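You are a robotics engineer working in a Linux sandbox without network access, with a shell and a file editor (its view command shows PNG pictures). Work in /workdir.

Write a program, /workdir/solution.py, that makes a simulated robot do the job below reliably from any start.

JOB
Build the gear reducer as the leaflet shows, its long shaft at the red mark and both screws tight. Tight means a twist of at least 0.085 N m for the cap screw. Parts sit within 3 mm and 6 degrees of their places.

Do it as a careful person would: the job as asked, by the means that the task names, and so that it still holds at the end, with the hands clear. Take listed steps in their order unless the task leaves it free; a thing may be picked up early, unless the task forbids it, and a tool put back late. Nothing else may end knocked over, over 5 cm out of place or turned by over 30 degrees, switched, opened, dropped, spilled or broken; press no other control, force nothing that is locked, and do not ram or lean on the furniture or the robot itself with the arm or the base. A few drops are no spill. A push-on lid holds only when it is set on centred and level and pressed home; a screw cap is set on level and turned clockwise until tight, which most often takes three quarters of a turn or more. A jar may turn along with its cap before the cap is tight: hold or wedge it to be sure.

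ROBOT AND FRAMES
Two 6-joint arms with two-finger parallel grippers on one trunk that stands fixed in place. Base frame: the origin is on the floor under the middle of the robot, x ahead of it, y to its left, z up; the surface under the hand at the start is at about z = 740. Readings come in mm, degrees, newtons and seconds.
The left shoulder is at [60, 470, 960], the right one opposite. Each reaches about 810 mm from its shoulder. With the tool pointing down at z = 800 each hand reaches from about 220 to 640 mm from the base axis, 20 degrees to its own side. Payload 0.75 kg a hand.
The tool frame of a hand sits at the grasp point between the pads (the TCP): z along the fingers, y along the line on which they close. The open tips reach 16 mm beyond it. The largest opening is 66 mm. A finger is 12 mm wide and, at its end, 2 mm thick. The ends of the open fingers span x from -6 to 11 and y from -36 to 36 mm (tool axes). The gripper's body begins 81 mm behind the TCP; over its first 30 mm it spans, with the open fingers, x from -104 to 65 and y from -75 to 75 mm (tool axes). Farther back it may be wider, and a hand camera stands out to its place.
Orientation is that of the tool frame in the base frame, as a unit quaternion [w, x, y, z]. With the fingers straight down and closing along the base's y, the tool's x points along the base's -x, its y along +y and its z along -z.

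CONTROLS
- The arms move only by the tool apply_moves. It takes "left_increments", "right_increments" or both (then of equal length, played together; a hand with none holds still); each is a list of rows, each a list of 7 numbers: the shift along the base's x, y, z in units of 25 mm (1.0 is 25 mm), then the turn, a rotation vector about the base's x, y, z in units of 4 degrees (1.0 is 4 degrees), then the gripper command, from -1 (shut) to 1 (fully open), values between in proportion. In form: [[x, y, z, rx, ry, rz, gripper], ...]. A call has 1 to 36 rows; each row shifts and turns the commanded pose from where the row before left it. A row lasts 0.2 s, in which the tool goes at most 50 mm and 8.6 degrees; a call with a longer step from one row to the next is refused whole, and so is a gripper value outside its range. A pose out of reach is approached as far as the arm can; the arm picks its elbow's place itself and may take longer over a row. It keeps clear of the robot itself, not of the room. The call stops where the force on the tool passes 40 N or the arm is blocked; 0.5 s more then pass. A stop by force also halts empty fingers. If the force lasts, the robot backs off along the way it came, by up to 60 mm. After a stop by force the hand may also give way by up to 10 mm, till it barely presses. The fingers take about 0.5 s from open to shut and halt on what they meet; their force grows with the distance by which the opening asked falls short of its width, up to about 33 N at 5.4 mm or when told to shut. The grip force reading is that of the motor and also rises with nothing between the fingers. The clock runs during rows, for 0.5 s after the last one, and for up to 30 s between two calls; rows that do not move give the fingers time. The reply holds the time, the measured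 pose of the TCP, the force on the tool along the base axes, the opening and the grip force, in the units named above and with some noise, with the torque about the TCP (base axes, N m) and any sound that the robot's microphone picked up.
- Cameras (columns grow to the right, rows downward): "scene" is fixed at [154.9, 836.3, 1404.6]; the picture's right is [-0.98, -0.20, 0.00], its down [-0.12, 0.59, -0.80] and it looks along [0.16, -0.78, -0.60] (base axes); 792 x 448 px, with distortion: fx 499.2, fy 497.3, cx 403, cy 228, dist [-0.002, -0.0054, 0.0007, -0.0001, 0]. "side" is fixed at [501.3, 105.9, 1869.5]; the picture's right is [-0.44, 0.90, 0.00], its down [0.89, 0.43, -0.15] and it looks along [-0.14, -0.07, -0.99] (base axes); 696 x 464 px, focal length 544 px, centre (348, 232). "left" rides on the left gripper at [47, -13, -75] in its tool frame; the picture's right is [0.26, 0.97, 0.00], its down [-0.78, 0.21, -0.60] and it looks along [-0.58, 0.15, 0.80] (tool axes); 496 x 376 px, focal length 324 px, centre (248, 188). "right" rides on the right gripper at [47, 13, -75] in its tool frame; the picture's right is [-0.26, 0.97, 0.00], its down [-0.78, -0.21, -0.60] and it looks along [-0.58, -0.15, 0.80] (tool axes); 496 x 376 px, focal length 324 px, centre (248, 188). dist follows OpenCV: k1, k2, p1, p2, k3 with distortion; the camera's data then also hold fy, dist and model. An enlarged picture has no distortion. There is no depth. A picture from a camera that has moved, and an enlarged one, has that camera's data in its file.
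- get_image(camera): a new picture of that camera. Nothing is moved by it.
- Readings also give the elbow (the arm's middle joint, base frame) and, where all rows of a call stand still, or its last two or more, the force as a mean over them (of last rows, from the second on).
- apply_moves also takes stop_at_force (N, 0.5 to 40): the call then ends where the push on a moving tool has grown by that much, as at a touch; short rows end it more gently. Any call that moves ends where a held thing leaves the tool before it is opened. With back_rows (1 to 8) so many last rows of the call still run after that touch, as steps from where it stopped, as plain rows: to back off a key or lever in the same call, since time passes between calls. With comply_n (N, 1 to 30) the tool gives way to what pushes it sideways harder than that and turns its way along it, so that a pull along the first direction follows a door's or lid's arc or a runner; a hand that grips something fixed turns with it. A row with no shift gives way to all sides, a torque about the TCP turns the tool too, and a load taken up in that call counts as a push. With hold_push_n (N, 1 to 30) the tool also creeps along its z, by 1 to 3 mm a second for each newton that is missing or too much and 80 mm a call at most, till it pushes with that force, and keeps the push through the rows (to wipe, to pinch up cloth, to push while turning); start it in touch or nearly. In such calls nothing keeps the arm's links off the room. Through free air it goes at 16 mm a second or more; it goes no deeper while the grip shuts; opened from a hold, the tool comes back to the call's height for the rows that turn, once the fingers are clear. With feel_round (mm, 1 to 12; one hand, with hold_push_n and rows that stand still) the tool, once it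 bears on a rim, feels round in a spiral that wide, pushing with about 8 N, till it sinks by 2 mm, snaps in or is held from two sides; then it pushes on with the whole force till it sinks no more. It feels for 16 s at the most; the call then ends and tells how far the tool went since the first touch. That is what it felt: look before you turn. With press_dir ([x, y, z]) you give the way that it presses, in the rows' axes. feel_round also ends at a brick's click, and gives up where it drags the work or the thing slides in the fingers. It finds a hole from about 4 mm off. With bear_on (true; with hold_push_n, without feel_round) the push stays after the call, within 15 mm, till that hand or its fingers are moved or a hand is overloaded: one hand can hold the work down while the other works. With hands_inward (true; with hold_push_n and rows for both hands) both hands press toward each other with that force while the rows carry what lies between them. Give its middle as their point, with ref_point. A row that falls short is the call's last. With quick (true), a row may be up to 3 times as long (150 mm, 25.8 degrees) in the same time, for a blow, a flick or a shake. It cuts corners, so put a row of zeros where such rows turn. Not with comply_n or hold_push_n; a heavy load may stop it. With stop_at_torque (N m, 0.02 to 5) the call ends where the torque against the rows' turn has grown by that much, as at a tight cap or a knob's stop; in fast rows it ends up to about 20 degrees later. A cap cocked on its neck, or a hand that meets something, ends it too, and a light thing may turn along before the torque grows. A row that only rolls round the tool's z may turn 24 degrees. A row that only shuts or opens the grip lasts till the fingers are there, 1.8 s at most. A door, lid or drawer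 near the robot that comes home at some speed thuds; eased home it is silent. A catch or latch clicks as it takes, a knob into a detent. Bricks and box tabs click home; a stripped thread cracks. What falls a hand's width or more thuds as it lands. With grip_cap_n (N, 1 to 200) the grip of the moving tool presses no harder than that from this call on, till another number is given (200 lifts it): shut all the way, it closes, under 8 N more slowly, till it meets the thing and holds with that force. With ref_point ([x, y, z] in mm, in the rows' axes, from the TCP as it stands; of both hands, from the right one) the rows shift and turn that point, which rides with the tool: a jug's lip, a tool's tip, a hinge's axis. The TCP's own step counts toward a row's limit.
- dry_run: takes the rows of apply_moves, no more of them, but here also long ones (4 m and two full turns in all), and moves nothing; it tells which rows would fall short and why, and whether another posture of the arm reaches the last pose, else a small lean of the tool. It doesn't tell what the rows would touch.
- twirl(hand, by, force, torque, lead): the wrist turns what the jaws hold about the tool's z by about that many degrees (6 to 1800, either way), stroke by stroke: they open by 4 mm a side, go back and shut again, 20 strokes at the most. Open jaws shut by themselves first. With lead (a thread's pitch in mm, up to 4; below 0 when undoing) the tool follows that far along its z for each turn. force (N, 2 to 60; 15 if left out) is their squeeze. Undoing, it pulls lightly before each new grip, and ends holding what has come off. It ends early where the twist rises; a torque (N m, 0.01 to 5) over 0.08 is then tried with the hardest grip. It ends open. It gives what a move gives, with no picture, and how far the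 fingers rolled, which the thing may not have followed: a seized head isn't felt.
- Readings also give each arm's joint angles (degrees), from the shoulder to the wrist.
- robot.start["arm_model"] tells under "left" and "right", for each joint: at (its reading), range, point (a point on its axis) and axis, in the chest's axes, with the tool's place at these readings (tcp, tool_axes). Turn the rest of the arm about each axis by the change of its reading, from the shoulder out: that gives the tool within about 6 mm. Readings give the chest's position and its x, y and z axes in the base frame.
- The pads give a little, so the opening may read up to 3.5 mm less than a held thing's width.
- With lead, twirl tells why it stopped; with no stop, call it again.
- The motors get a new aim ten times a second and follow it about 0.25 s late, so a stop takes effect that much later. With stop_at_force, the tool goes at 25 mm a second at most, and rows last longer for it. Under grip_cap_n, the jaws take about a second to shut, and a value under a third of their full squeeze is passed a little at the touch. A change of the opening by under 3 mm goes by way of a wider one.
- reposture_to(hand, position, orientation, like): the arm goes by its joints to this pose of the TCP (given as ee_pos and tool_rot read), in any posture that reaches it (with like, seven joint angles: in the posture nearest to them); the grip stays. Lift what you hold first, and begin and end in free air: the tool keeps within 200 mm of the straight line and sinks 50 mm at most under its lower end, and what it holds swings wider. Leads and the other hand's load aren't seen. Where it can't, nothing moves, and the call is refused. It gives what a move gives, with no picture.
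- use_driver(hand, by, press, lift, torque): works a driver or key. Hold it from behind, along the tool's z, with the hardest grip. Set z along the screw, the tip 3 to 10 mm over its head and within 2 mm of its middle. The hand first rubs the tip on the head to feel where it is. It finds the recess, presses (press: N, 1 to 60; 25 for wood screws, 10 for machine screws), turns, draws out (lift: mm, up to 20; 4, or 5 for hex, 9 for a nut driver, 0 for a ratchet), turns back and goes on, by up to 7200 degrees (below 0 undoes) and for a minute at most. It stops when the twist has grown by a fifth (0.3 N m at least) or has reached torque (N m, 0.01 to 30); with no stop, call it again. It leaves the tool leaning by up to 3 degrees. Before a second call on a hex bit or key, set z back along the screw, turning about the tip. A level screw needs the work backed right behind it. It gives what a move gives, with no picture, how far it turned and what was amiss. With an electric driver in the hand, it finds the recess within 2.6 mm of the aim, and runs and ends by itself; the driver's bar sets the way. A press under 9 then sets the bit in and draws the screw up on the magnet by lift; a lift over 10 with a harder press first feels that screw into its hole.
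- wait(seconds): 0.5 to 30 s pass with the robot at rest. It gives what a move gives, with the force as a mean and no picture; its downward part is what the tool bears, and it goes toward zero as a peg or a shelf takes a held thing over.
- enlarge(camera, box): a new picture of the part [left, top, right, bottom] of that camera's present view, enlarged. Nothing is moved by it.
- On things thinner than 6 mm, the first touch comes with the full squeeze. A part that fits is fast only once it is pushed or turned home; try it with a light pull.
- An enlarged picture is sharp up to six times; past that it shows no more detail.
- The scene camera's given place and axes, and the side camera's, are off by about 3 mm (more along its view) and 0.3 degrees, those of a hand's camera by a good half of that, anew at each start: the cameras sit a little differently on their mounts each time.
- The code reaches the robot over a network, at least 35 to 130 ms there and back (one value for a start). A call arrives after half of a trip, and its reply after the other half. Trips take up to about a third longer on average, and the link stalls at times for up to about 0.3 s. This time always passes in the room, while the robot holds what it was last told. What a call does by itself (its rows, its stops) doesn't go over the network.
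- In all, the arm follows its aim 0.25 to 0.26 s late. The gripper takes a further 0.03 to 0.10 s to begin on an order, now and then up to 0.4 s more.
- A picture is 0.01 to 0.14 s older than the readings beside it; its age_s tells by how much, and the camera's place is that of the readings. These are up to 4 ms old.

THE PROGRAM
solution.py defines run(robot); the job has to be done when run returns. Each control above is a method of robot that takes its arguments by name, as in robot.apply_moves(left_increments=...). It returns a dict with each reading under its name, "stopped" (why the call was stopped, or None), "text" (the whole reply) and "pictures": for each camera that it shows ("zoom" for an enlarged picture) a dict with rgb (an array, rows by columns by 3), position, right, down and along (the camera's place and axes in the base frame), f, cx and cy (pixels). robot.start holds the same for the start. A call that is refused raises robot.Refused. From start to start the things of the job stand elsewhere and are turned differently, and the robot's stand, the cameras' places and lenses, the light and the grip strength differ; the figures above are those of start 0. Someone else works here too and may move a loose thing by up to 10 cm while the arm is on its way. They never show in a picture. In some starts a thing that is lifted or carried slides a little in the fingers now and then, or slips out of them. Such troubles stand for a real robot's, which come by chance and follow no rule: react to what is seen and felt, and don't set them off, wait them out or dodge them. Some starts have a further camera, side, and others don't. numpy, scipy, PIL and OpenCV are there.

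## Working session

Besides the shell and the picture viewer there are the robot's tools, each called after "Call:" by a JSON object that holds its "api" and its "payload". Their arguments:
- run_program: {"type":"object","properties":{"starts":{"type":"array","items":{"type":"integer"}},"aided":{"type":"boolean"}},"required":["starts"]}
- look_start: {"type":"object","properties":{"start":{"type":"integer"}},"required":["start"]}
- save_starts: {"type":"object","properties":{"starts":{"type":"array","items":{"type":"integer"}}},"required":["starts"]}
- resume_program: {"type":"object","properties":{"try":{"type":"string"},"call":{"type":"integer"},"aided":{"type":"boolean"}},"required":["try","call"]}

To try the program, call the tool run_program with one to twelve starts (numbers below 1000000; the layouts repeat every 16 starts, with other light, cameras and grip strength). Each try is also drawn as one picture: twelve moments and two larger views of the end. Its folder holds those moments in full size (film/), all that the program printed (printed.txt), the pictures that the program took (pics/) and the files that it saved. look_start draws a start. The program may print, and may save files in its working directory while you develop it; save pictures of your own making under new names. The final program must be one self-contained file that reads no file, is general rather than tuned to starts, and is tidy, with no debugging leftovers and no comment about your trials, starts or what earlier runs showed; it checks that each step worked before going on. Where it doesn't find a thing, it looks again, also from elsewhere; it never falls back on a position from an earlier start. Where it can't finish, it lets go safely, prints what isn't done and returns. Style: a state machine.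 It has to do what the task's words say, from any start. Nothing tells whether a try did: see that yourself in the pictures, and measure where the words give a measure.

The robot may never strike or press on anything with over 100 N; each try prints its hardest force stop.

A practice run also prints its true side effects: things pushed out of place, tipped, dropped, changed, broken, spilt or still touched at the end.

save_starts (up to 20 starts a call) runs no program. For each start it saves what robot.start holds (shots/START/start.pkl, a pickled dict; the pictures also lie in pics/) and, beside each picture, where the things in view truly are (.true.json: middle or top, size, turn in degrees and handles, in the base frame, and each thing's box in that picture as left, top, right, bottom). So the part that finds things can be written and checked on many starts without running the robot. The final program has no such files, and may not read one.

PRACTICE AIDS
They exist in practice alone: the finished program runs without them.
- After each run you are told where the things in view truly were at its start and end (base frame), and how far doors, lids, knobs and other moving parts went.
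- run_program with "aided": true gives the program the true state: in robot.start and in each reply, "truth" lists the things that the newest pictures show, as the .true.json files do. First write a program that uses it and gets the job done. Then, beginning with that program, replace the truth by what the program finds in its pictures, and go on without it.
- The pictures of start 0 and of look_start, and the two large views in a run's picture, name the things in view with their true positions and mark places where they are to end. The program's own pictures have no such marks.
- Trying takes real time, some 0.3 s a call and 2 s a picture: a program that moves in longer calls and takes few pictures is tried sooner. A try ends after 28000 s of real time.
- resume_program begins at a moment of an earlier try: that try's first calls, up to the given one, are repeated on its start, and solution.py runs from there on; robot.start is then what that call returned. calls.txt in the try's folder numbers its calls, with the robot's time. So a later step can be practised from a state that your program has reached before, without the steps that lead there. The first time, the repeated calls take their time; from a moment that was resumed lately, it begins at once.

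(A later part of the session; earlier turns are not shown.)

```bash
cd /workdir; ls -la . src dev; wc src/*; cat dev/mk.sh
```

```text
.:
total 108
drwxr-xr-x  9 agent agent  4096 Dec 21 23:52 .
drwxr-xr-x 22 root  root   4096 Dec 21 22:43 ..
drwxr-xr-x  2 agent agent  4096 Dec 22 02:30 __pycache__
drwxr-xr-x  4 agent agent  4096 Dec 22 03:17 dev
drwxr-xr-x  2 agent agent  4096 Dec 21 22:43 pics
drwxr-xr-x 36 agent agent  4096 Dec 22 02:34 runs
drwxr-xr-x 34 agent agent  4096 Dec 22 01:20 shots
-rw-r--r--  1 agent agent 65399 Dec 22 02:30 solution.py
drwxr-xr-x  2 agent agent  4096 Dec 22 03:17 src
drwxr-xr-x  3 agent agent  4096 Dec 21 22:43 start0

dev:
total 316
drwxr-xr-x 4 agent agent   4096 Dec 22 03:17 .
drwxr-xr-x 9 agent agent   4096 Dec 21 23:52 ..
drwxr-xr-x 2 agent agent   4096 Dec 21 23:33 __pycache__
-rw-r--r-- 1 agent agent   3744 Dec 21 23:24 basefit.py
-rw-r--r-- 1 agent agent 212093 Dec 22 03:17 det.pkl
-rw-r--r-- 1 agent agent   2222 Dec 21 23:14 explore.py
-rw-r--r-- 1 agent agent   2582 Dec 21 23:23 fit.py
-rw-r--r-- 1 agent agent    987 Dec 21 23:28 kin.py
-rw-r--r-- 1 agent agent   3349 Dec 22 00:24 lib.py
-rwxr-xr-x 1 agent agent    348 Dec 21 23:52 mk.sh
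-rw-r--r-- 1 agent agent    793 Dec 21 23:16 mont.py
-rw-r--r-- 1 agent agent    388 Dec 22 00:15 ov.py
-rw-r--r-- 1 agent agent   2328 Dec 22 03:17 planall.py
-rw-r--r-- 1 agent agent   3561 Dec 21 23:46 shape.py
drwxr-xr-x 2 agent agent   4096 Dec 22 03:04 src_ctx4
-rw-r--r-- 1 agent agent   1940 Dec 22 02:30 stub.py
-rw-r--r-- 1 agent agent    696 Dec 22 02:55 sv.py
-rw-r--r-- 1 agent agent   1784 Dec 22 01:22 test_calib.py
-rw-r--r-- 1 agent agent   3320 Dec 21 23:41 test_geom.py
-rw-r--r-- 1 agent agent    910 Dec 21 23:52 test_hand.py
-rw-r--r-- 1 agent agent   9758 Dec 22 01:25 test_rest.py
-rw-r--r-- 1 agent agent   5546 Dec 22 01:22 test_skill.py
-rw-r--r-- 1 agent agent  11023 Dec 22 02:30 test_x1.py

src:
total 92
drwxr-xr-x 2 agent agent  4096 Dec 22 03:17 .
drwxr-xr-x 9 agent agent  4096 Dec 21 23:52 ..
-rw-r--r-- 1 agent agent  4606 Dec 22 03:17 10_geometry.py
-rw-r--r-- 1 agent agent  2341 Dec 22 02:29 15_dev.py
-rw-r--r-- 1 agent agent 10018 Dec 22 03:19 20_arm.py
-rw-r--r-- 1 agent agent 12031 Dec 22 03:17 30_edges.py
-rw-r--r-- 1 agent agent 12268 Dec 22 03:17 40_shapes.py
-rw-r--r-- 1 agent agent  8948 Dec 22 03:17 50_bench.py
-rw-r--r-- 1 agent agent  9754 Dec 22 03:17 55_finding.py
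-rw-r--r-- 1 agent agent 11715 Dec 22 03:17 60_plan.py
  160   610  4606 src/10_geometry.py
   41   311  2341 src/15_dev.py
  193  1155 10018 src/20_arm.py
  226  1537 12031 src/30_edges.py
  253  1687 12268 src/40_shapes.py
  163  1082  8948 src/50_bench.py
  179  1193  9754 src/55_finding.py
  215  1552 11715 src/60_plan.py
 1430  9127 71681 total
#!/bin/bash
# usage: dev/mk.sh test_file [max src number]   -> solution.py = src + test
cd /workdir; python3 - "$@" <<'P'
import sys,glob
parts=[open(f).read() for f in sorted(glob.glob('src/*.py'))]
if len(sys.argv)>1: parts+=[open(f).read() for f in sys.argv[1:]]
open('solution.py','w').write(''.join(parts))
P
python3 -m py_compile solution.py
```

```bash
cd /workdir; cat src/00* src/10* src/15* src/20*
```

```text
from collections import Counter
from functools import cached_property, lru_cache

import cv2
import numpy as np
from scipy.optimize import least_squares
from scipy.spatial import ConvexHull
from scipy.spatial.transform import Rotation

inv = np.linalg.inv
norm = np.linalg.norm


class Setback(Exception):
    """A step did not work out; the state machine decides what to do about it."""


class Lost(Setback):
    """A thing isn't where it was taken to be."""

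    def __init__(self, shape, point, why):
        super().__init__("the %s %s" % (shape.name, why))
        self.point = point


class Jam(Setback):
    """A held thing didn't go into its place."""


# ---------------------------------------------------------------- geometry (mm, degrees, 4 x 4 poses)

def pose(R=None, p=(0, 0, 0)):
    R = np.eye(3) if R is None else np.asarray(R)
    T = np.zeros(np.broadcast_shapes(R.shape[:-2], np.shape(p)[:-1]) + (4, 4))
    T[..., :3, :3], T[..., :3, 3], T[..., 3, 3] = R, p, 1
    return T


def rot(axis, degrees):
    """Rotation matrices about x (0), y (1) or z (2)."""
    a = np.radians(degrees)
    i, j = (axis + 1) % 3, (axis + 2) % 3
    R = np.zeros(np.shape(a) + (3, 3))
    R[..., axis, axis] = 1
    R[..., i, i] = R[..., j, j] = np.cos(a)
    R[..., j, i], R[..., i, j] = np.sin(a), -np.sin(a)
    return R


def shift(x=0.0, y=0.0, z=0.0):
    return pose(p=np.stack(np.broadcast_arrays(x, y, z), -1))


def spin(degrees):
    return pose(rot(2, degrees))


def upright(p, yaw=0.0):
    return pose(rot(2, yaw), p)


def from_twist(x):
    return pose(Rotation.from_rotvec(x[:3], degrees=True).as_matrix(), x[3:6])


def turn_of(R):
    return Rotation.from_matrix(R[..., :3, :3]).as_rotvec(degrees=True)


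def to_twist(T):
    return np.concatenate([turn_of(T), T[..., :3, 3]], -1)


def carry(T, points):
    return np.asarray(points, float) @ np.swapaxes(T[..., :3, :3], -1, -2) + T[..., None, :3, 3]


def yaw_of(T):
    return np.degrees(np.arctan2(T[..., 1, 0] - T[..., 0, 1], T[..., 0, 0] + T[..., 1, 1]))


def tilt_of(T):
    return np.degrees(np.arccos(np.clip(T[..., 2, 2], -1, 1)))


def wrap(angle, period=360.0):
    return (angle + period / 2) % period - period / 2


def unit(degrees):
    a = np.radians(degrees)
    return np.stack([np.cos(a), np.sin(a)], -1)


def grid(*axes):
    return [axis.ravel() for axis in np.meshgrid(*axes, indexing="ij")]


def within(points, low, high):
    """The indices of the points that lie in the box."""
    found = np.flatnonzero(points[:, 2] < high[2])
    return found[((points[found] > low) & (points[found] < high)).all(1)]


def about(point, T):
    """The motion T carried out about the point."""
    return pose(p=point) @ T @ pose(p=-np.asarray(point))


def between(A, B, share):
    """The pose that lies this share of the way from A to B."""
    R = Rotation.from_rotvec(turn_of(B @ inv(A)) * share, degrees=True).as_matrix()
    return pose(R @ A[:3, :3], A[:3, 3] + (B[:3, 3] - A[:3, 3]) * share)


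class Solid:
    """A convex body, kept as its corners and its bounding planes."""

    def __init__(self, corners):
        self.corners = np.asarray(corners, float)
        self.planes = np.unique(ConvexHull(self.corners).equations.round(5), axis=0)

    def depth(self, points):
        """About the distance of the points from the body; negative inside."""
        return (points @ self.planes[:, :3].T + self.planes[:, 3]).max(-1)

    def hides(self, points, eye, margin):
        """Which points the body, grown by the margin, hides from the eye."""
        start = points @ self.planes[:, :3].T + self.planes[:, 3] - margin
        slope = (eye - points) @ self.planes[:, :3].T
        slope[np.abs(slope) < 1e-9] = 1e-9
        t = -start / slope
        enter = np.where(slope < 0, t, 0).max(1)
        leave = np.where(slope > 0, t, 1).min(1)
        return enter < leave


def prism(outline, z0, z1):
    return Solid([[x, y, z] for x, y in outline for z in (z0, z1)])


def cylinder(radius, z0, z1, x=0.0, y=0.0):
    return prism(polygon(radius, 16) + [x, y], z0, z1)


def rectangle(x0, x1, y0, y1):
    return np.array([[x0, y0], [x1, y0], [x1, y1], [x0, y1]], float)


def rounded(half_x, half_y, radius):
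    corners = rectangle(radius - half_x, half_x - radius, radius - half_y, half_y - radius)
    return np.vstack([corner + radius * unit(180 + 90 * k + np.linspace(0, 90, 4)) for k, corner in enumerate(corners)])


def polygon(radius, count=24):
    return radius * unit(np.arange(count) * 360 / count)


def block(x0, x1, y0, y1, z0, z1):
    return prism(rectangle(x0, x1, y0, y1), z0, z1)
#devblock
import pickle, time
np.set_printoptions(suppress=True, precision=2, linewidth=190)
SHOTS = [0]; MOVES = []; PRESSES = []
def say(*a):
    print(*[round(float(x), 2) if isinstance(x, (float, np.floating)) else tuple(round(float(y), 1) for y in x) if isinstance(x, tuple) else x for x in a])
def show(tag, v, *items):
    im = (255 * (v.rgb / 255) ** .8).astype(np.uint8).copy()
    for model, T, others in items:
        E = visible_edges(v, model, T, list(others))
        if len(E) == 0: continue
        L = inv(v.T) @ T; scale = v.focal / carry(L, E[:, :3])[:, 2].mean(); noise = np.hypot(.45, .1 * scale)
        f, n, c = v.search(L, E, max(2, .4 * model.grain * scale)); U = v.project(carry(L, E[:, :3])); good = (abs(((f - U) * n).sum(1)) < 2 * noise) & (c > 5)
        for u, g in zip(U, good): cv2.circle(im, tuple(int(k) for k in np.round(u * 8)), 8, (0, 255, 255) if g else (255, 0, 255), -1, cv2.LINE_AA, 3)
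    SHOTS[0] += 1
    cv2.putText(im, "%d %s" % (SHOTS[0], tag), (4, 368), 0, .55, (255, 255, 0), 2)
    cv2.imwrite("o%03d.jpg" % SHOTS[0], im[:, :, ::-1], [1, 88])
    return "[o%d]" % SHOTS[0]
class Counted:
    def __init__(self, robot, start=None, calls=0):
        self._robot, self.start, self.Refused, self.calls, self.last = robot, start or robot.start, robot.Refused, calls, robot.start
    def __getattr__(self, name):
        def call(**k):
            self.calls += 1
            self.last = getattr(self._robot, name)(**k) if True else None
            if "t" in self.last: self.t = self.last["t"]
            return self.last
        return call
def checkpoint(robot, obj):
    named = {id(v): k for k, v in globals().items() if isinstance(v, (type, Shape)) and k.isidentifier() and (not isinstance(v, type) or v.__module__ == __name__)}
    class P(pickle.Pickler):
        def persistent_id(self, o): return "robot" if o is robot else named.get(id(o))
    with open("ck_%03d.pkl" % robot.calls, "wb") as f: P(f).dump((robot.start, robot.calls, obj))
    return "<ck %d t %.0f>" % (robot.calls, robot.__dict__.get("t", 0))
def restore(robot, path):
    counted = Counted(robot)
    class U(pickle.Unpickler):
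        def persistent_load(self, k): return counted if k == "robot" else globals()[k]
    counted.start, counted.calls, obj = U(open(path, "rb")).load()
    return counted, obj
#enddev


# ---------------------------------------------------------------- the arms

MAX_OPENING = 66.0
JOINT_LEVER = np.array([9.0, 9.0, 6.0, 3.5, 3.5, 1.0])  # mm at the tool for a degree at the joint


class Arm:
    """One arm: kinematics, calibration and motion. Poses are true poses unless they are called read."""

    def __init__(self, robot, side):
        self.robot, self.side = robot, side
        start = robot.start
        model = start["arm_model"][side]
        points = np.array(model["point"]) + start["chest position"]
        tool = pose(Rotation.from_matrix(np.transpose(model["tool_axes"])).as_matrix(),
                    np.add(model["tcp"], start["chest position"]))
        self.shoulder = points[1]
        self.upper, self.fore = norm(points[3] - points[1]), norm(points[5] - points[3])
        self.hand = norm(tool[:3, 3] - points[5])
        ahead, _, up = rot(2, -self.bearing(points[5])) @ (points[3] - points[1])
        self.bend = np.degrees(np.arctan2(ahead, up)) - model["at"][1]
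        self.reply = start
        self.mount = inv(self.read()) @ camera_pose(start["pictures"][side])
        self.errors = np.zeros(18)  # of the joints' zeros, the camera's seat and the arm's own seat
        self.forget_command()
        self.grip = MAX_OPENING
        self.load, self.in_hand = None, None  # the shape that it holds, and its pose in the tool frame

    def forward(self, q):
        q = np.asarray(q, float)
        waist = rot(2, q[..., 0])
        fore = waist @ rot(1, q[..., 1] + q[..., 2])
        R = fore @ rot(2, q[..., 3]) @ rot(1, q[..., 4]) @ rot(2, q[..., 5])
        upper = (waist @ rot(1, q[..., 1] + self.bend))[..., 2]
        return pose(R, self.shoulder + self.upper * upper + self.fore * fore[..., 2] + self.hand * R[..., 2])

    def inverse(self, T):
        """Joint angles, elbow up; a pose that is too far gives the stretched arm."""
        wrist = T[..., :3, 3] - self.hand * T[..., :3, 2] - self.shoulder
        reach = np.minimum(norm(wrist, axis=-1), self.upper + self.fore - 1e-6)
        waist = np.degrees(np.arctan2(wrist[..., 1], wrist[..., 0]))
        line = np.degrees(np.arctan2(norm(wrist[..., :2], axis=-1), wrist[..., 2]))
        rise, fall = (np.degrees(np.arccos(np.clip((a * a + reach ** 2 - b * b) / (2 * a * reach), -1, 1)))
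                      for a, b in ((self.upper, self.fore), (self.fore, self.upper)))
        W = np.swapaxes(rot(2, waist) @ rot(1, line + fall), -1, -2) @ T[..., :3, :3]
        return np.stack([waist, line - rise - self.bend, rise + fall + self.bend,
                         np.degrees(np.arctan2(W[..., 1, 2], W[..., 0, 2])), tilt_of(W),
                         np.degrees(np.arctan2(W[..., 2, 1], -W[..., 2, 0]))], -1)

    def stand(self):
        return pose(p=self.shoulder) @ from_twist(self.errors[12:]) @ pose(p=-self.shoulder)

    def at(self, q):
        """The tool's true pose at these joint readings."""
        return self.stand() @ self.forward(q + self.errors[:6])

    def joints(self, T):
        """The joint readings at which the tool truly has this pose."""
        return self.inverse(inv(self.stand()) @ T) - self.errors[:6]

    def ease(self, T):
        """Degrees to spare at the tightest joint; negative out of reach."""
        q = self.joints(T)
        low, high = [-120, -60, 22, -80, 12, -172], [120, 67, 150, 80, 123, 172]
        return np.minimum(q - low, high - q).min(-1)

    def bearing(self, points):
        """The direction in which points lie from the shoulder."""
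        return np.degrees(np.arctan2(points[..., 1] - self.shoulder[1], points[..., 0] - self.shoulder[0]))

    def read(self):
        w, x, y, z = self.reply[self.side + "_tool_rot"]
        return pose(Rotation.from_quat([x, y, z, w]).as_matrix(), self.reply[self.side + "_ee_pos"])

    def tool(self):
        return self.at(self.inverse(self.read()))

    def lens(self):
        """The camera's pose in the tool frame."""
        return self.mount @ from_twist(self.errors[6:12])

    def opening(self):
        return self.reply[self.side + "_opening"]

    def force(self): return np.array(self.reply[self.side + "_wrist_force"])  #dev
    def held(self):
        """The load where it is now."""
        return Thing(self.load, self.tool() @ self.in_hand)

    def slack(self, q):
        """How far each joint's command has to lead it against gravity, and how much more against friction."""
        upper, fore = (np.sin(np.radians(angle)) for angle in (q[..., 1] + self.bend, q[..., 1] + q[..., 2]))
        hand = (rot(2, -q[..., 0]) @ self.forward(q)[..., :3, :3])[..., 2]
        elbow = 0.42 * fore + 0.1 * hand[..., 0]
        shoulder = np.abs(0.66 * upper + elbow)
        none = np.zeros_like(elbow)
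        return (np.stack([none, -1.35 * shoulder, -1.05 * elbow, none, none, none], -1),
                np.stack([none, 0.65 * shoulder, none, none, none, none], -1) + [0.12, 0.22, 0.38, 0.16, 0.2, 0.15])

    def forget_command(self):
        """Takes the commanded pose, which the robot doesn't tell, to be one at which the arm would hang as it does."""
        q = self.inverse(self.read())
        self.command = self.forward(q + self.slack(q)[0])

    def send(self, commands, **options):
        """Plays read poses as rows; returns why the robot stopped, or None."""
        stopped = None
        for first in range(0, len(commands), 36):
            rows, before = [], self.command
            for T in commands[first:first + 36]:
                step = np.r_[(T[:3, 3] - before[:3, 3]) / 25, turn_of(T @ inv(before)) / 4]
                rows.append(step.tolist() + [2 * self.grip / MAX_OPENING - 1])
                before = T
            self.reply = self.robot.apply_moves(**{self.side + "_increments": rows}, **options)
            stopped = self.reply["stopped"]
            self.command = self.read() if stopped else before
            if stopped:
                break
        if self.load and self.opening() < 0.6 * self.load.width - 2:
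            shape, self.load = self.load, None
            raise Lost(shape, self.tool()[:3, 3], "slipped from the fingers")
        return stopped

    def follow(self, path, speed=40.0, turn=7.0, free=True, **options):
        """Moves along joint readings (rows of six), starting and ending gently, and allows for sag and friction."""
        here = self.inverse(self.read())
        path = np.vstack([here, path])
        sag, friction = self.slack(path)
        aims, heading = [self.inverse(self.command)], np.zeros(6)
        for k in range(1, len(path)):
            step = path[k] - path[k - 1]
            heading = np.where(np.abs(step) * JOINT_LEVER > 0.2, np.sign(step), heading)
            aims.append(path[k] + sag[k] + friction[k] * heading)
        fine = np.vstack([np.linspace(a, b, 12, endpoint=False) for a, b in zip(aims, aims[1:])] + [aims[-1]])
        poses = self.forward(fine)
        rows = np.maximum(norm(np.diff(poses[:, :3, 3], axis=0), axis=1) / speed,
                          norm(turn_of(poses[1:] @ inv(poses[:-1])), axis=1) / turn)
        progress = np.r_[0, np.cumsum(rows + 1e-6)]
        count = max(int(progress[-1]), 1)
        while True:
            count += 1
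            pace = np.minimum(np.minimum(np.arange(1, count + 1) * 0.35, np.arange(count, 0, -1) * 0.25), 1)
            if pace.sum() >= progress[-1]:
                break
        marks = np.cumsum(pace) / pace.sum() * progress[-1]
        stopped = self.send(self.forward(np.stack([np.interp(marks, progress, column) for column in fine.T], 1)), **options)
        there = self.inverse(self.read())
        MOVES.append((self.side, here, path, aims[-1], there, speed, self.load and self.load.name, self.force(), self.reply[self.side + "_moment"], free))  #dev
        if free and not stopped:
            lag = aims[-1] - there - sag[-1]
            expected = np.where((there - path[-2]) * heading > 0.05, friction[-1] * heading,
                                np.clip(lag, -friction[-1], friction[-1]))
            self.command = self.forward(aims[-1] + 0.6 * (expected - lag))
        return stopped

    def line(self, T, speed=20.0, **options):
        """Moves straight to the pose."""
        here = self.tool()
        count = 1 + int(max(norm(T[:3, 3] - here[:3, 3]) / 15, norm(turn_of(T @ inv(here))) / 10))
        return self.follow(self.joints(np.array([between(here, T, (k + 1) / count) for k in range(count)])),
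                           speed, **options)

    def lift(self, height, speed=10.0, **options):
        """Moves straight up, as far as the arm's reach allows."""
        tools = shift(z=np.linspace(0, height, 9)) @ self.tool()
        ease = self.ease(tools)
        return self.line(tools[ease > min(ease[0], 0) - 4][-1], speed, **options)

    def settle(self, T, tolerance=1.0, speed=20.0):
        """Moves to the pose and makes up for what the soft joints leave over."""
        for attempt in range(4):
            miss = to_twist(inv(T) @ self.tool())
            if norm(miss[3:]) < tolerance and norm(miss[:3]) < max(tolerance, 0.8):
                return
            if (attempt and norm(miss[3:]) > 12 - 2 * attempt) or (attempt < 3 and self.line(T, speed)):
                raise Setback("the %s hand met something on its way" % self.side)

    def press(self, motions, force, **options):
        """Bears down with the force while the tool makes these motions, given in the base frame."""
        stopped = self.send([motion @ self.command for motion in motions], hold_push_n=force, press_dir=[0, 0, -1], **options)
        self.forget_command()
        self.command = shift(z=-3 if stopped else -7) @ self.command

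    def set_grip(self, opening, **options):
        self.grip = float(np.clip(opening, 0, MAX_OPENING))
        return self.send([self.command] * 2, **options)


def camera_pose(picture):
    axes = np.transpose([picture["right"], picture["down"], picture["along"]])
    return pose(Rotation.from_matrix(axes).as_matrix(), picture["position"])cat: 'src/00*': No such file or directory
```

```bash
cd /workdir; cat src/30*
```

```text
# ---------------------------------------------------------------- fitting edge models to pictures
# An edge sample is a row of twelve numbers: point, tangent, outward direction, and the change of colour
# that is expected on going outward (zeros for any change).

ANY, LIGHTER, DARKER = np.zeros(3), np.full(3, 0.577), np.full(3, -0.577)
OFF_RED, OFF_GREEN = np.array([-0.82, 0.41, 0.41]), np.array([0.75, -0.65, -0.1])
OFF_BLUE, OFF_YELLOW = np.array([0.5, 0.3, -0.8]), np.array([-0.55, -0.25, 0.8])
PAINTS = {"red": (-20, 11, 0.25), "orange": (11, 28, 0.55), "yellow": (28, 62, 0.22), "green": (120, 180, 0.18),
          "blue": (212, 262, 0.15)}  # hue from, hue to, least saturation


def samples(points, tangents, outward, change):
    return np.hstack(np.broadcast_arrays(np.asarray(points, float), tangents, outward, change))


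def segment(a, b, outward, change, count):
    a, b = np.asarray(a, float), np.asarray(b, float)
    share = (np.arange(count)[:, None] + 1) / (count + 1)
    return samples(a + (b - a) * share, (b - a) / norm(b - a), outward, change)


def circle(radius, z, change, count=32, x=0.0, y=0.0):
    out = np.c_[unit(np.arange(count) * 360 / count), np.zeros(count)]
    return samples(radius * out + [x, y, z], np.cross([0, 0, 1], out), out, change)


def flanks(eye, radius, z0, z1, change, count=8, x=0.0, y=0.0):
    """The two straight outlines of a cylinder."""
    toward = eye[:2] - [x, y]
    heading = np.degrees(np.arctan2(toward[1], toward[0]))
    spread = np.degrees(np.arccos(min(radius / max(norm(toward), 1e-6), 1)))
    return np.vstack([segment([*(radius * out + [x, y]), z0], [*(radius * out + [x, y]), z1], [*out, 0], change, count)
                      for out in unit([heading - spread, heading + spread])])


def contour(eye, outline, z0, z1, change, step=5.0, hole=False):
    """The outline of an upright prism or hole: its foot where the wall faces the eye, elsewhere its top."""
    side = np.roll(outline, -1, axis=0) - outline
    length = norm(side, axis=1)
    counts = np.ceil(length / step).astype(int)
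    index = np.repeat(np.arange(len(outline)), counts)
    share = (np.arange(len(index)) - np.repeat(np.cumsum(counts) - counts, counts) + 1) / (counts[index] + 1)
    points, along = outline[index] + side[index] * share[:, None], (side / length[:, None])[index]
    out = along[:, ::-1] * ([-1, 1] if hole else [1, -1])
    z = np.where(((eye[:2] - points) * out).sum(1) > 0, z0, z1)
    return samples(np.c_[points, z], np.c_[along, 0 * z], np.c_[out, 0 * z], change)


def cylinder_outline(eye, radius, z0, z1, change, count=32):
    return contour(eye, polygon(radius / np.cos(np.pi / count), count), z0, z1, change, 99)


def far_arc(eye, radius, z, change, count):
    edges = circle(radius, z, change, 2 * count)
    return edges[((eye - edges[:, :3]) * edges[:, 6:9]).sum(1) < 0]


def moved(T, edges):
    return np.hstack([carry(T, edges[:, :3]), edges[:, 3:6] @ T[:3, :3].T, edges[:, 6:9] @ T[:3, :3].T, edges[:, 9:]])


def unhidden(points, eye, bodies, margin):
    """Which points are in plain view; bodies are pairs of a pose and a solid."""
    seen = np.ones(len(points), bool)
    for T, solid in bodies:
        back = inv(T)
        seen &= ~solid.hides(carry(back, points), carry(back, [eye])[0], margin)
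    return seen


class View:
    """A picture with its camera's pose and the bodies that may stand in its way."""

    def __init__(self, picture, T, screens=()):
        self.T, self.screens = T, list(screens)
        self.rgb = picture["rgb"]
        self.focal, self.centre = picture["f"], np.array([picture["cx"], picture["cy"]]) - 0.5
        self.size = np.array(self.rgb.shape[1::-1])

    @cached_property
    def smooth(self):
        return cv2.GaussianBlur(self.rgb.astype(np.float32), (0, 0), 0.7)

    def project(self, points):
        """Pixels of points given in the camera's frame."""
        return points[..., :2] / np.maximum(points[..., 2:], 1e-3) * self.focal + self.centre

    def pixels(self, points):
        return self.project(carry(inv(self.T), points))

    def inside(self, pixels, border=3):
        return ((pixels > border) & (pixels < self.size - 1 - border)).all(-1)

    def rays(self, pixels):
        pixels = np.asarray(pixels, float)
        return np.concatenate([(pixels - self.centre) / self.focal, np.ones(pixels.shape[:-1] + (1,))], -1) @ self.T[:3, :3].T

    def on_level(self, pixels, z):
        rays = self.rays(pixels)
        return self.T[:3, 3] + rays * (z - self.T[2, 3]) / np.minimum(rays[..., 2:], -1e-6)

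    def colours(self, pixels):
        pixels = pixels.astype(np.float32)
        return cv2.remap(self.smooth, pixels[..., 0], pixels[..., 1], cv2.INTER_LINEAR, borderMode=cv2.BORDER_REPLICATE)

    def patches(self, level):
        """The coloured parts of the picture, and those that stand out from the table: area on the level, paint, middle."""
        _, saturation, value = cv2.split(cv2.cvtColor(self.smooth, cv2.COLOR_RGB2HSV))
        grey = np.median(self.smooth[(saturation < 0.3) & (value >= np.percentile(value, 45))].reshape(-1, 3), 0)
        hue, saturation, value = cv2.split(cv2.cvtColor(self.smooth / (grey + 1), cv2.COLOR_RGB2HSV))
        for paint, (low, high, least) in PAINTS.items():
            yield from self.areas(paint, ((hue - low) % 360 < high - low) & (saturation > least) & (value > 0.3), level)
        odd = np.abs(self.smooth - cv2.medianBlur(self.rgb, 45)).max(-1) > 0.13 * grey.mean()
        yield from self.areas("odd", cv2.morphologyEx(odd.astype(np.uint8), cv2.MORPH_CLOSE, np.ones((5, 5))), level)

    def areas(self, paint, mask, level):
        _, _, sizes, middles = cv2.connectedComponentsWithStats(mask.astype(np.uint8))
        for size, middle in zip(sizes[1:, -1], middles[1:]):
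            corner, *sides = self.on_level(middle + [[0, 0], [1, 0], [0, 1]], level)
            yield size * norm(np.cross(*(sides - corner))), paint, middle

    def normals(self, T, edges):
        """Pixels and outward pixel directions of the edges of a model whose pose in the camera's frame is T."""
        pixels = self.project(carry(T, edges[:, :3]))
        along, out = (self.project(carry(T, edges[:, :3] + 0.05 * edges[:, k:k + 3])) - pixels for k in (3, 6))
        normal = along[..., ::-1] * [-1, 1] / (norm(along, axis=-1, keepdims=True) + 1e-12)
        return pixels, normal * np.where((normal * out).sum(-1, keepdims=True) < 0, -1, 1)

    def search(self, T, edges, reach):
        """Looks across each edge, up to reach pixels; returns the pixels found, the normals and the contrasts."""
        pixels, normal = self.normals(T, edges)
        offsets = np.arange(-np.ceil(reach) - 1.5, np.ceil(reach) + 1.6, 0.5)
        across = pixels[:, None] + normal[:, None] * offsets[:, None]
        along = (normal[:, ::-1] * [1, -1])[:, None]
        profile = sum(self.colours(across + along * k) for k in (-1, 0, 1)) / 3
        strength, offsets = contrast(profile[:, 3:] - profile[:, :-3], edges[:, None, 9:]), offsets[2:-1] - 0.25
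        left, middle, right = strength[:, :-2], strength[:, 1:-1], strength[:, 2:]
        peaks = np.where((middle >= left) & (middle >= right), np.sqrt(np.maximum(middle, 0)), 0)
        best = np.arange(len(edges)), np.argmax(peaks * np.exp(-0.5 * (offsets[1:-1] / reach) ** 2), 1)
        fraction = 0.5 * (left - right)[best] / np.minimum((left - 2 * middle + right)[best], -1e-6)
        offset = offsets[1:-1][best[1]] + 0.5 * np.clip(fraction, -1, 1)
        return pixels + normal * offset[:, None], normal, peaks[best] ** 2


def contrast(step, change):
    return np.where(change.any(-1), (step * change).sum(-1), norm(step, axis=-1) * 0.8)


class Match:
    """A model laid over a picture. Quality is the part of its edges in view that were found, share the part of all."""

    def __init__(self, T, quality=0.0, count=0, share=0.0, information=None):
        self.pose, self.quality, self.count, self.share, self.information = T, quality, count, share, information

    def weights(self, slack):
        """Weights for a miss from this pose, allowing for some slack in the model."""
        return inv(np.linalg.cholesky(inv(self.information + 1e-4 * np.eye(6)) + np.diag(slack) ** 2))


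def own_edges(model, eye):
    edges = model.edges(eye)
    return edges[unhidden(edges[:, :3], eye, model.bodies(), -0.45)]


def visible_edges(view, model, T, others):
    edges = own_edges(model, carry(inv(T), [view.T[:3, 3]])[0])
    points = carry(T, edges[:, :3])
    return edges[view.inside(view.pixels(points)) & unhidden(points, view.T[:3, 3], view.screens + others, 0.8)]


def slide(view, model, T, span, others):
    """Slides the model over the table, by up to span, to where its edges meet most contrast; gives score and pose."""
    edges = visible_edges(view, model, T, others)
    if len(edges) < 10:
        return 0.0, T
    edges = edges[np.linspace(0, len(edges) - 1, min(len(edges), 100)).astype(int)]
    local = inv(view.T) @ T
    points, (_, normal) = carry(local, edges[:, :3]), view.normals(local, edges)
    scale = view.focal / points[:, 2].mean()
    step = max(min(span / 8, model.grain), 1.2 / scale, span / 25)
    line = np.arange(-np.ceil(span / step), np.ceil(span / step) + 1) * step
    shifts = np.column_stack(grid(line, line, [0.0]))
    pixels = view.project(points + (shifts @ view.T[:3, :3])[:, None])
    across = normal * max(1.5, 0.7 * step * scale)
    found = contrast(view.colours(pixels + across) - view.colours(pixels - across), edges[:, 9:])
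    scores = np.sqrt(np.clip(found, 0, 60)).mean(1) - 0.3 * (norm(shifts, axis=1) / max(span, step)) ** 2
    return scores.max() * min(1, len(edges) / 40) ** 0.5, pose(p=shifts[scores.argmax()]) @ T


def refine(view, model, T, guess, spread, others, pivot):
    """Draws the model's edges onto those of the picture; spread says how far it may lie from the guess."""
    centre = shift(z=pivot)
    prior = np.diag(1 / np.where([1, 1, model.period, 1, 1, 1], spread, 0.01) ** 2)
    for stage, reach in enumerate((1.6, 1.6, 1.0, 0.6, 0.4, 0.4)):
        if stage in (0, 2):
            edges = visible_edges(view, model, T, others)
        if len(edges) < 10:
            return Match(T)
        scale = view.focal / carry(inv(view.T) @ T, edges[:, :3])[:, 2].mean()
        reach = max(reach * model.grain * scale, 5 * reach)
        noise = np.hypot(0.45, 0.1 * scale)
        found, normal, strength = view.search(inv(view.T) @ T, edges, reach)
        for _ in range(4):
            local = inv(view.T) @ T
            points = carry(local, edges[:, :3])
            miss = ((found - view.project(points)) * normal).sum(1)
            pull = np.c_[normal, -(normal * points[:, :2]).sum(1) / points[:, 2]] * view.focal / points[:, 2:] @ local[:3, :3]
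            slopes = np.c_[np.radians(np.cross(edges[:, :3] - centre[:3, 3], pull)), pull]
            weight = np.clip(strength / 12, 0, 1) / (1 + (miss / max(noise, reach / 3)) ** 2) / noise ** 2
            information = (slopes.T * weight) @ slopes * min(1, 40 / len(edges))
            step = np.linalg.solve(information + prior, (slopes.T * weight) @ miss * min(1, 40 / len(edges))
                                   - prior @ to_twist(inv(guess @ centre) @ T @ centre))
            T = T @ centre @ from_twist(step) @ inv(centre)
    good = (np.abs(miss) < 2 * noise) & (strength > 5)
    return Match(T, good.mean(), good.sum(), good.sum() / len(own_edges(model, carry(inv(T), [view.T[:3, 3]])[0])), information)


def fit(view, model, guesses, spread, span=0.0, others=(), pivot=0.0):
    """The best match of the model near the guess, or near any of several."""
    others = list(others)
    starts = [slide(view, model, guess, span, others) + (guess,) for guess in np.reshape(guesses, (-1, 4, 4))]
    starts.sort(key=lambda start: -start[0])
    return max((refine(view, model, T, guess, spread, others, pivot) for _, T, guess in starts[:3]),
               key=lambda match: match.quality * np.sqrt(match.count))
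```

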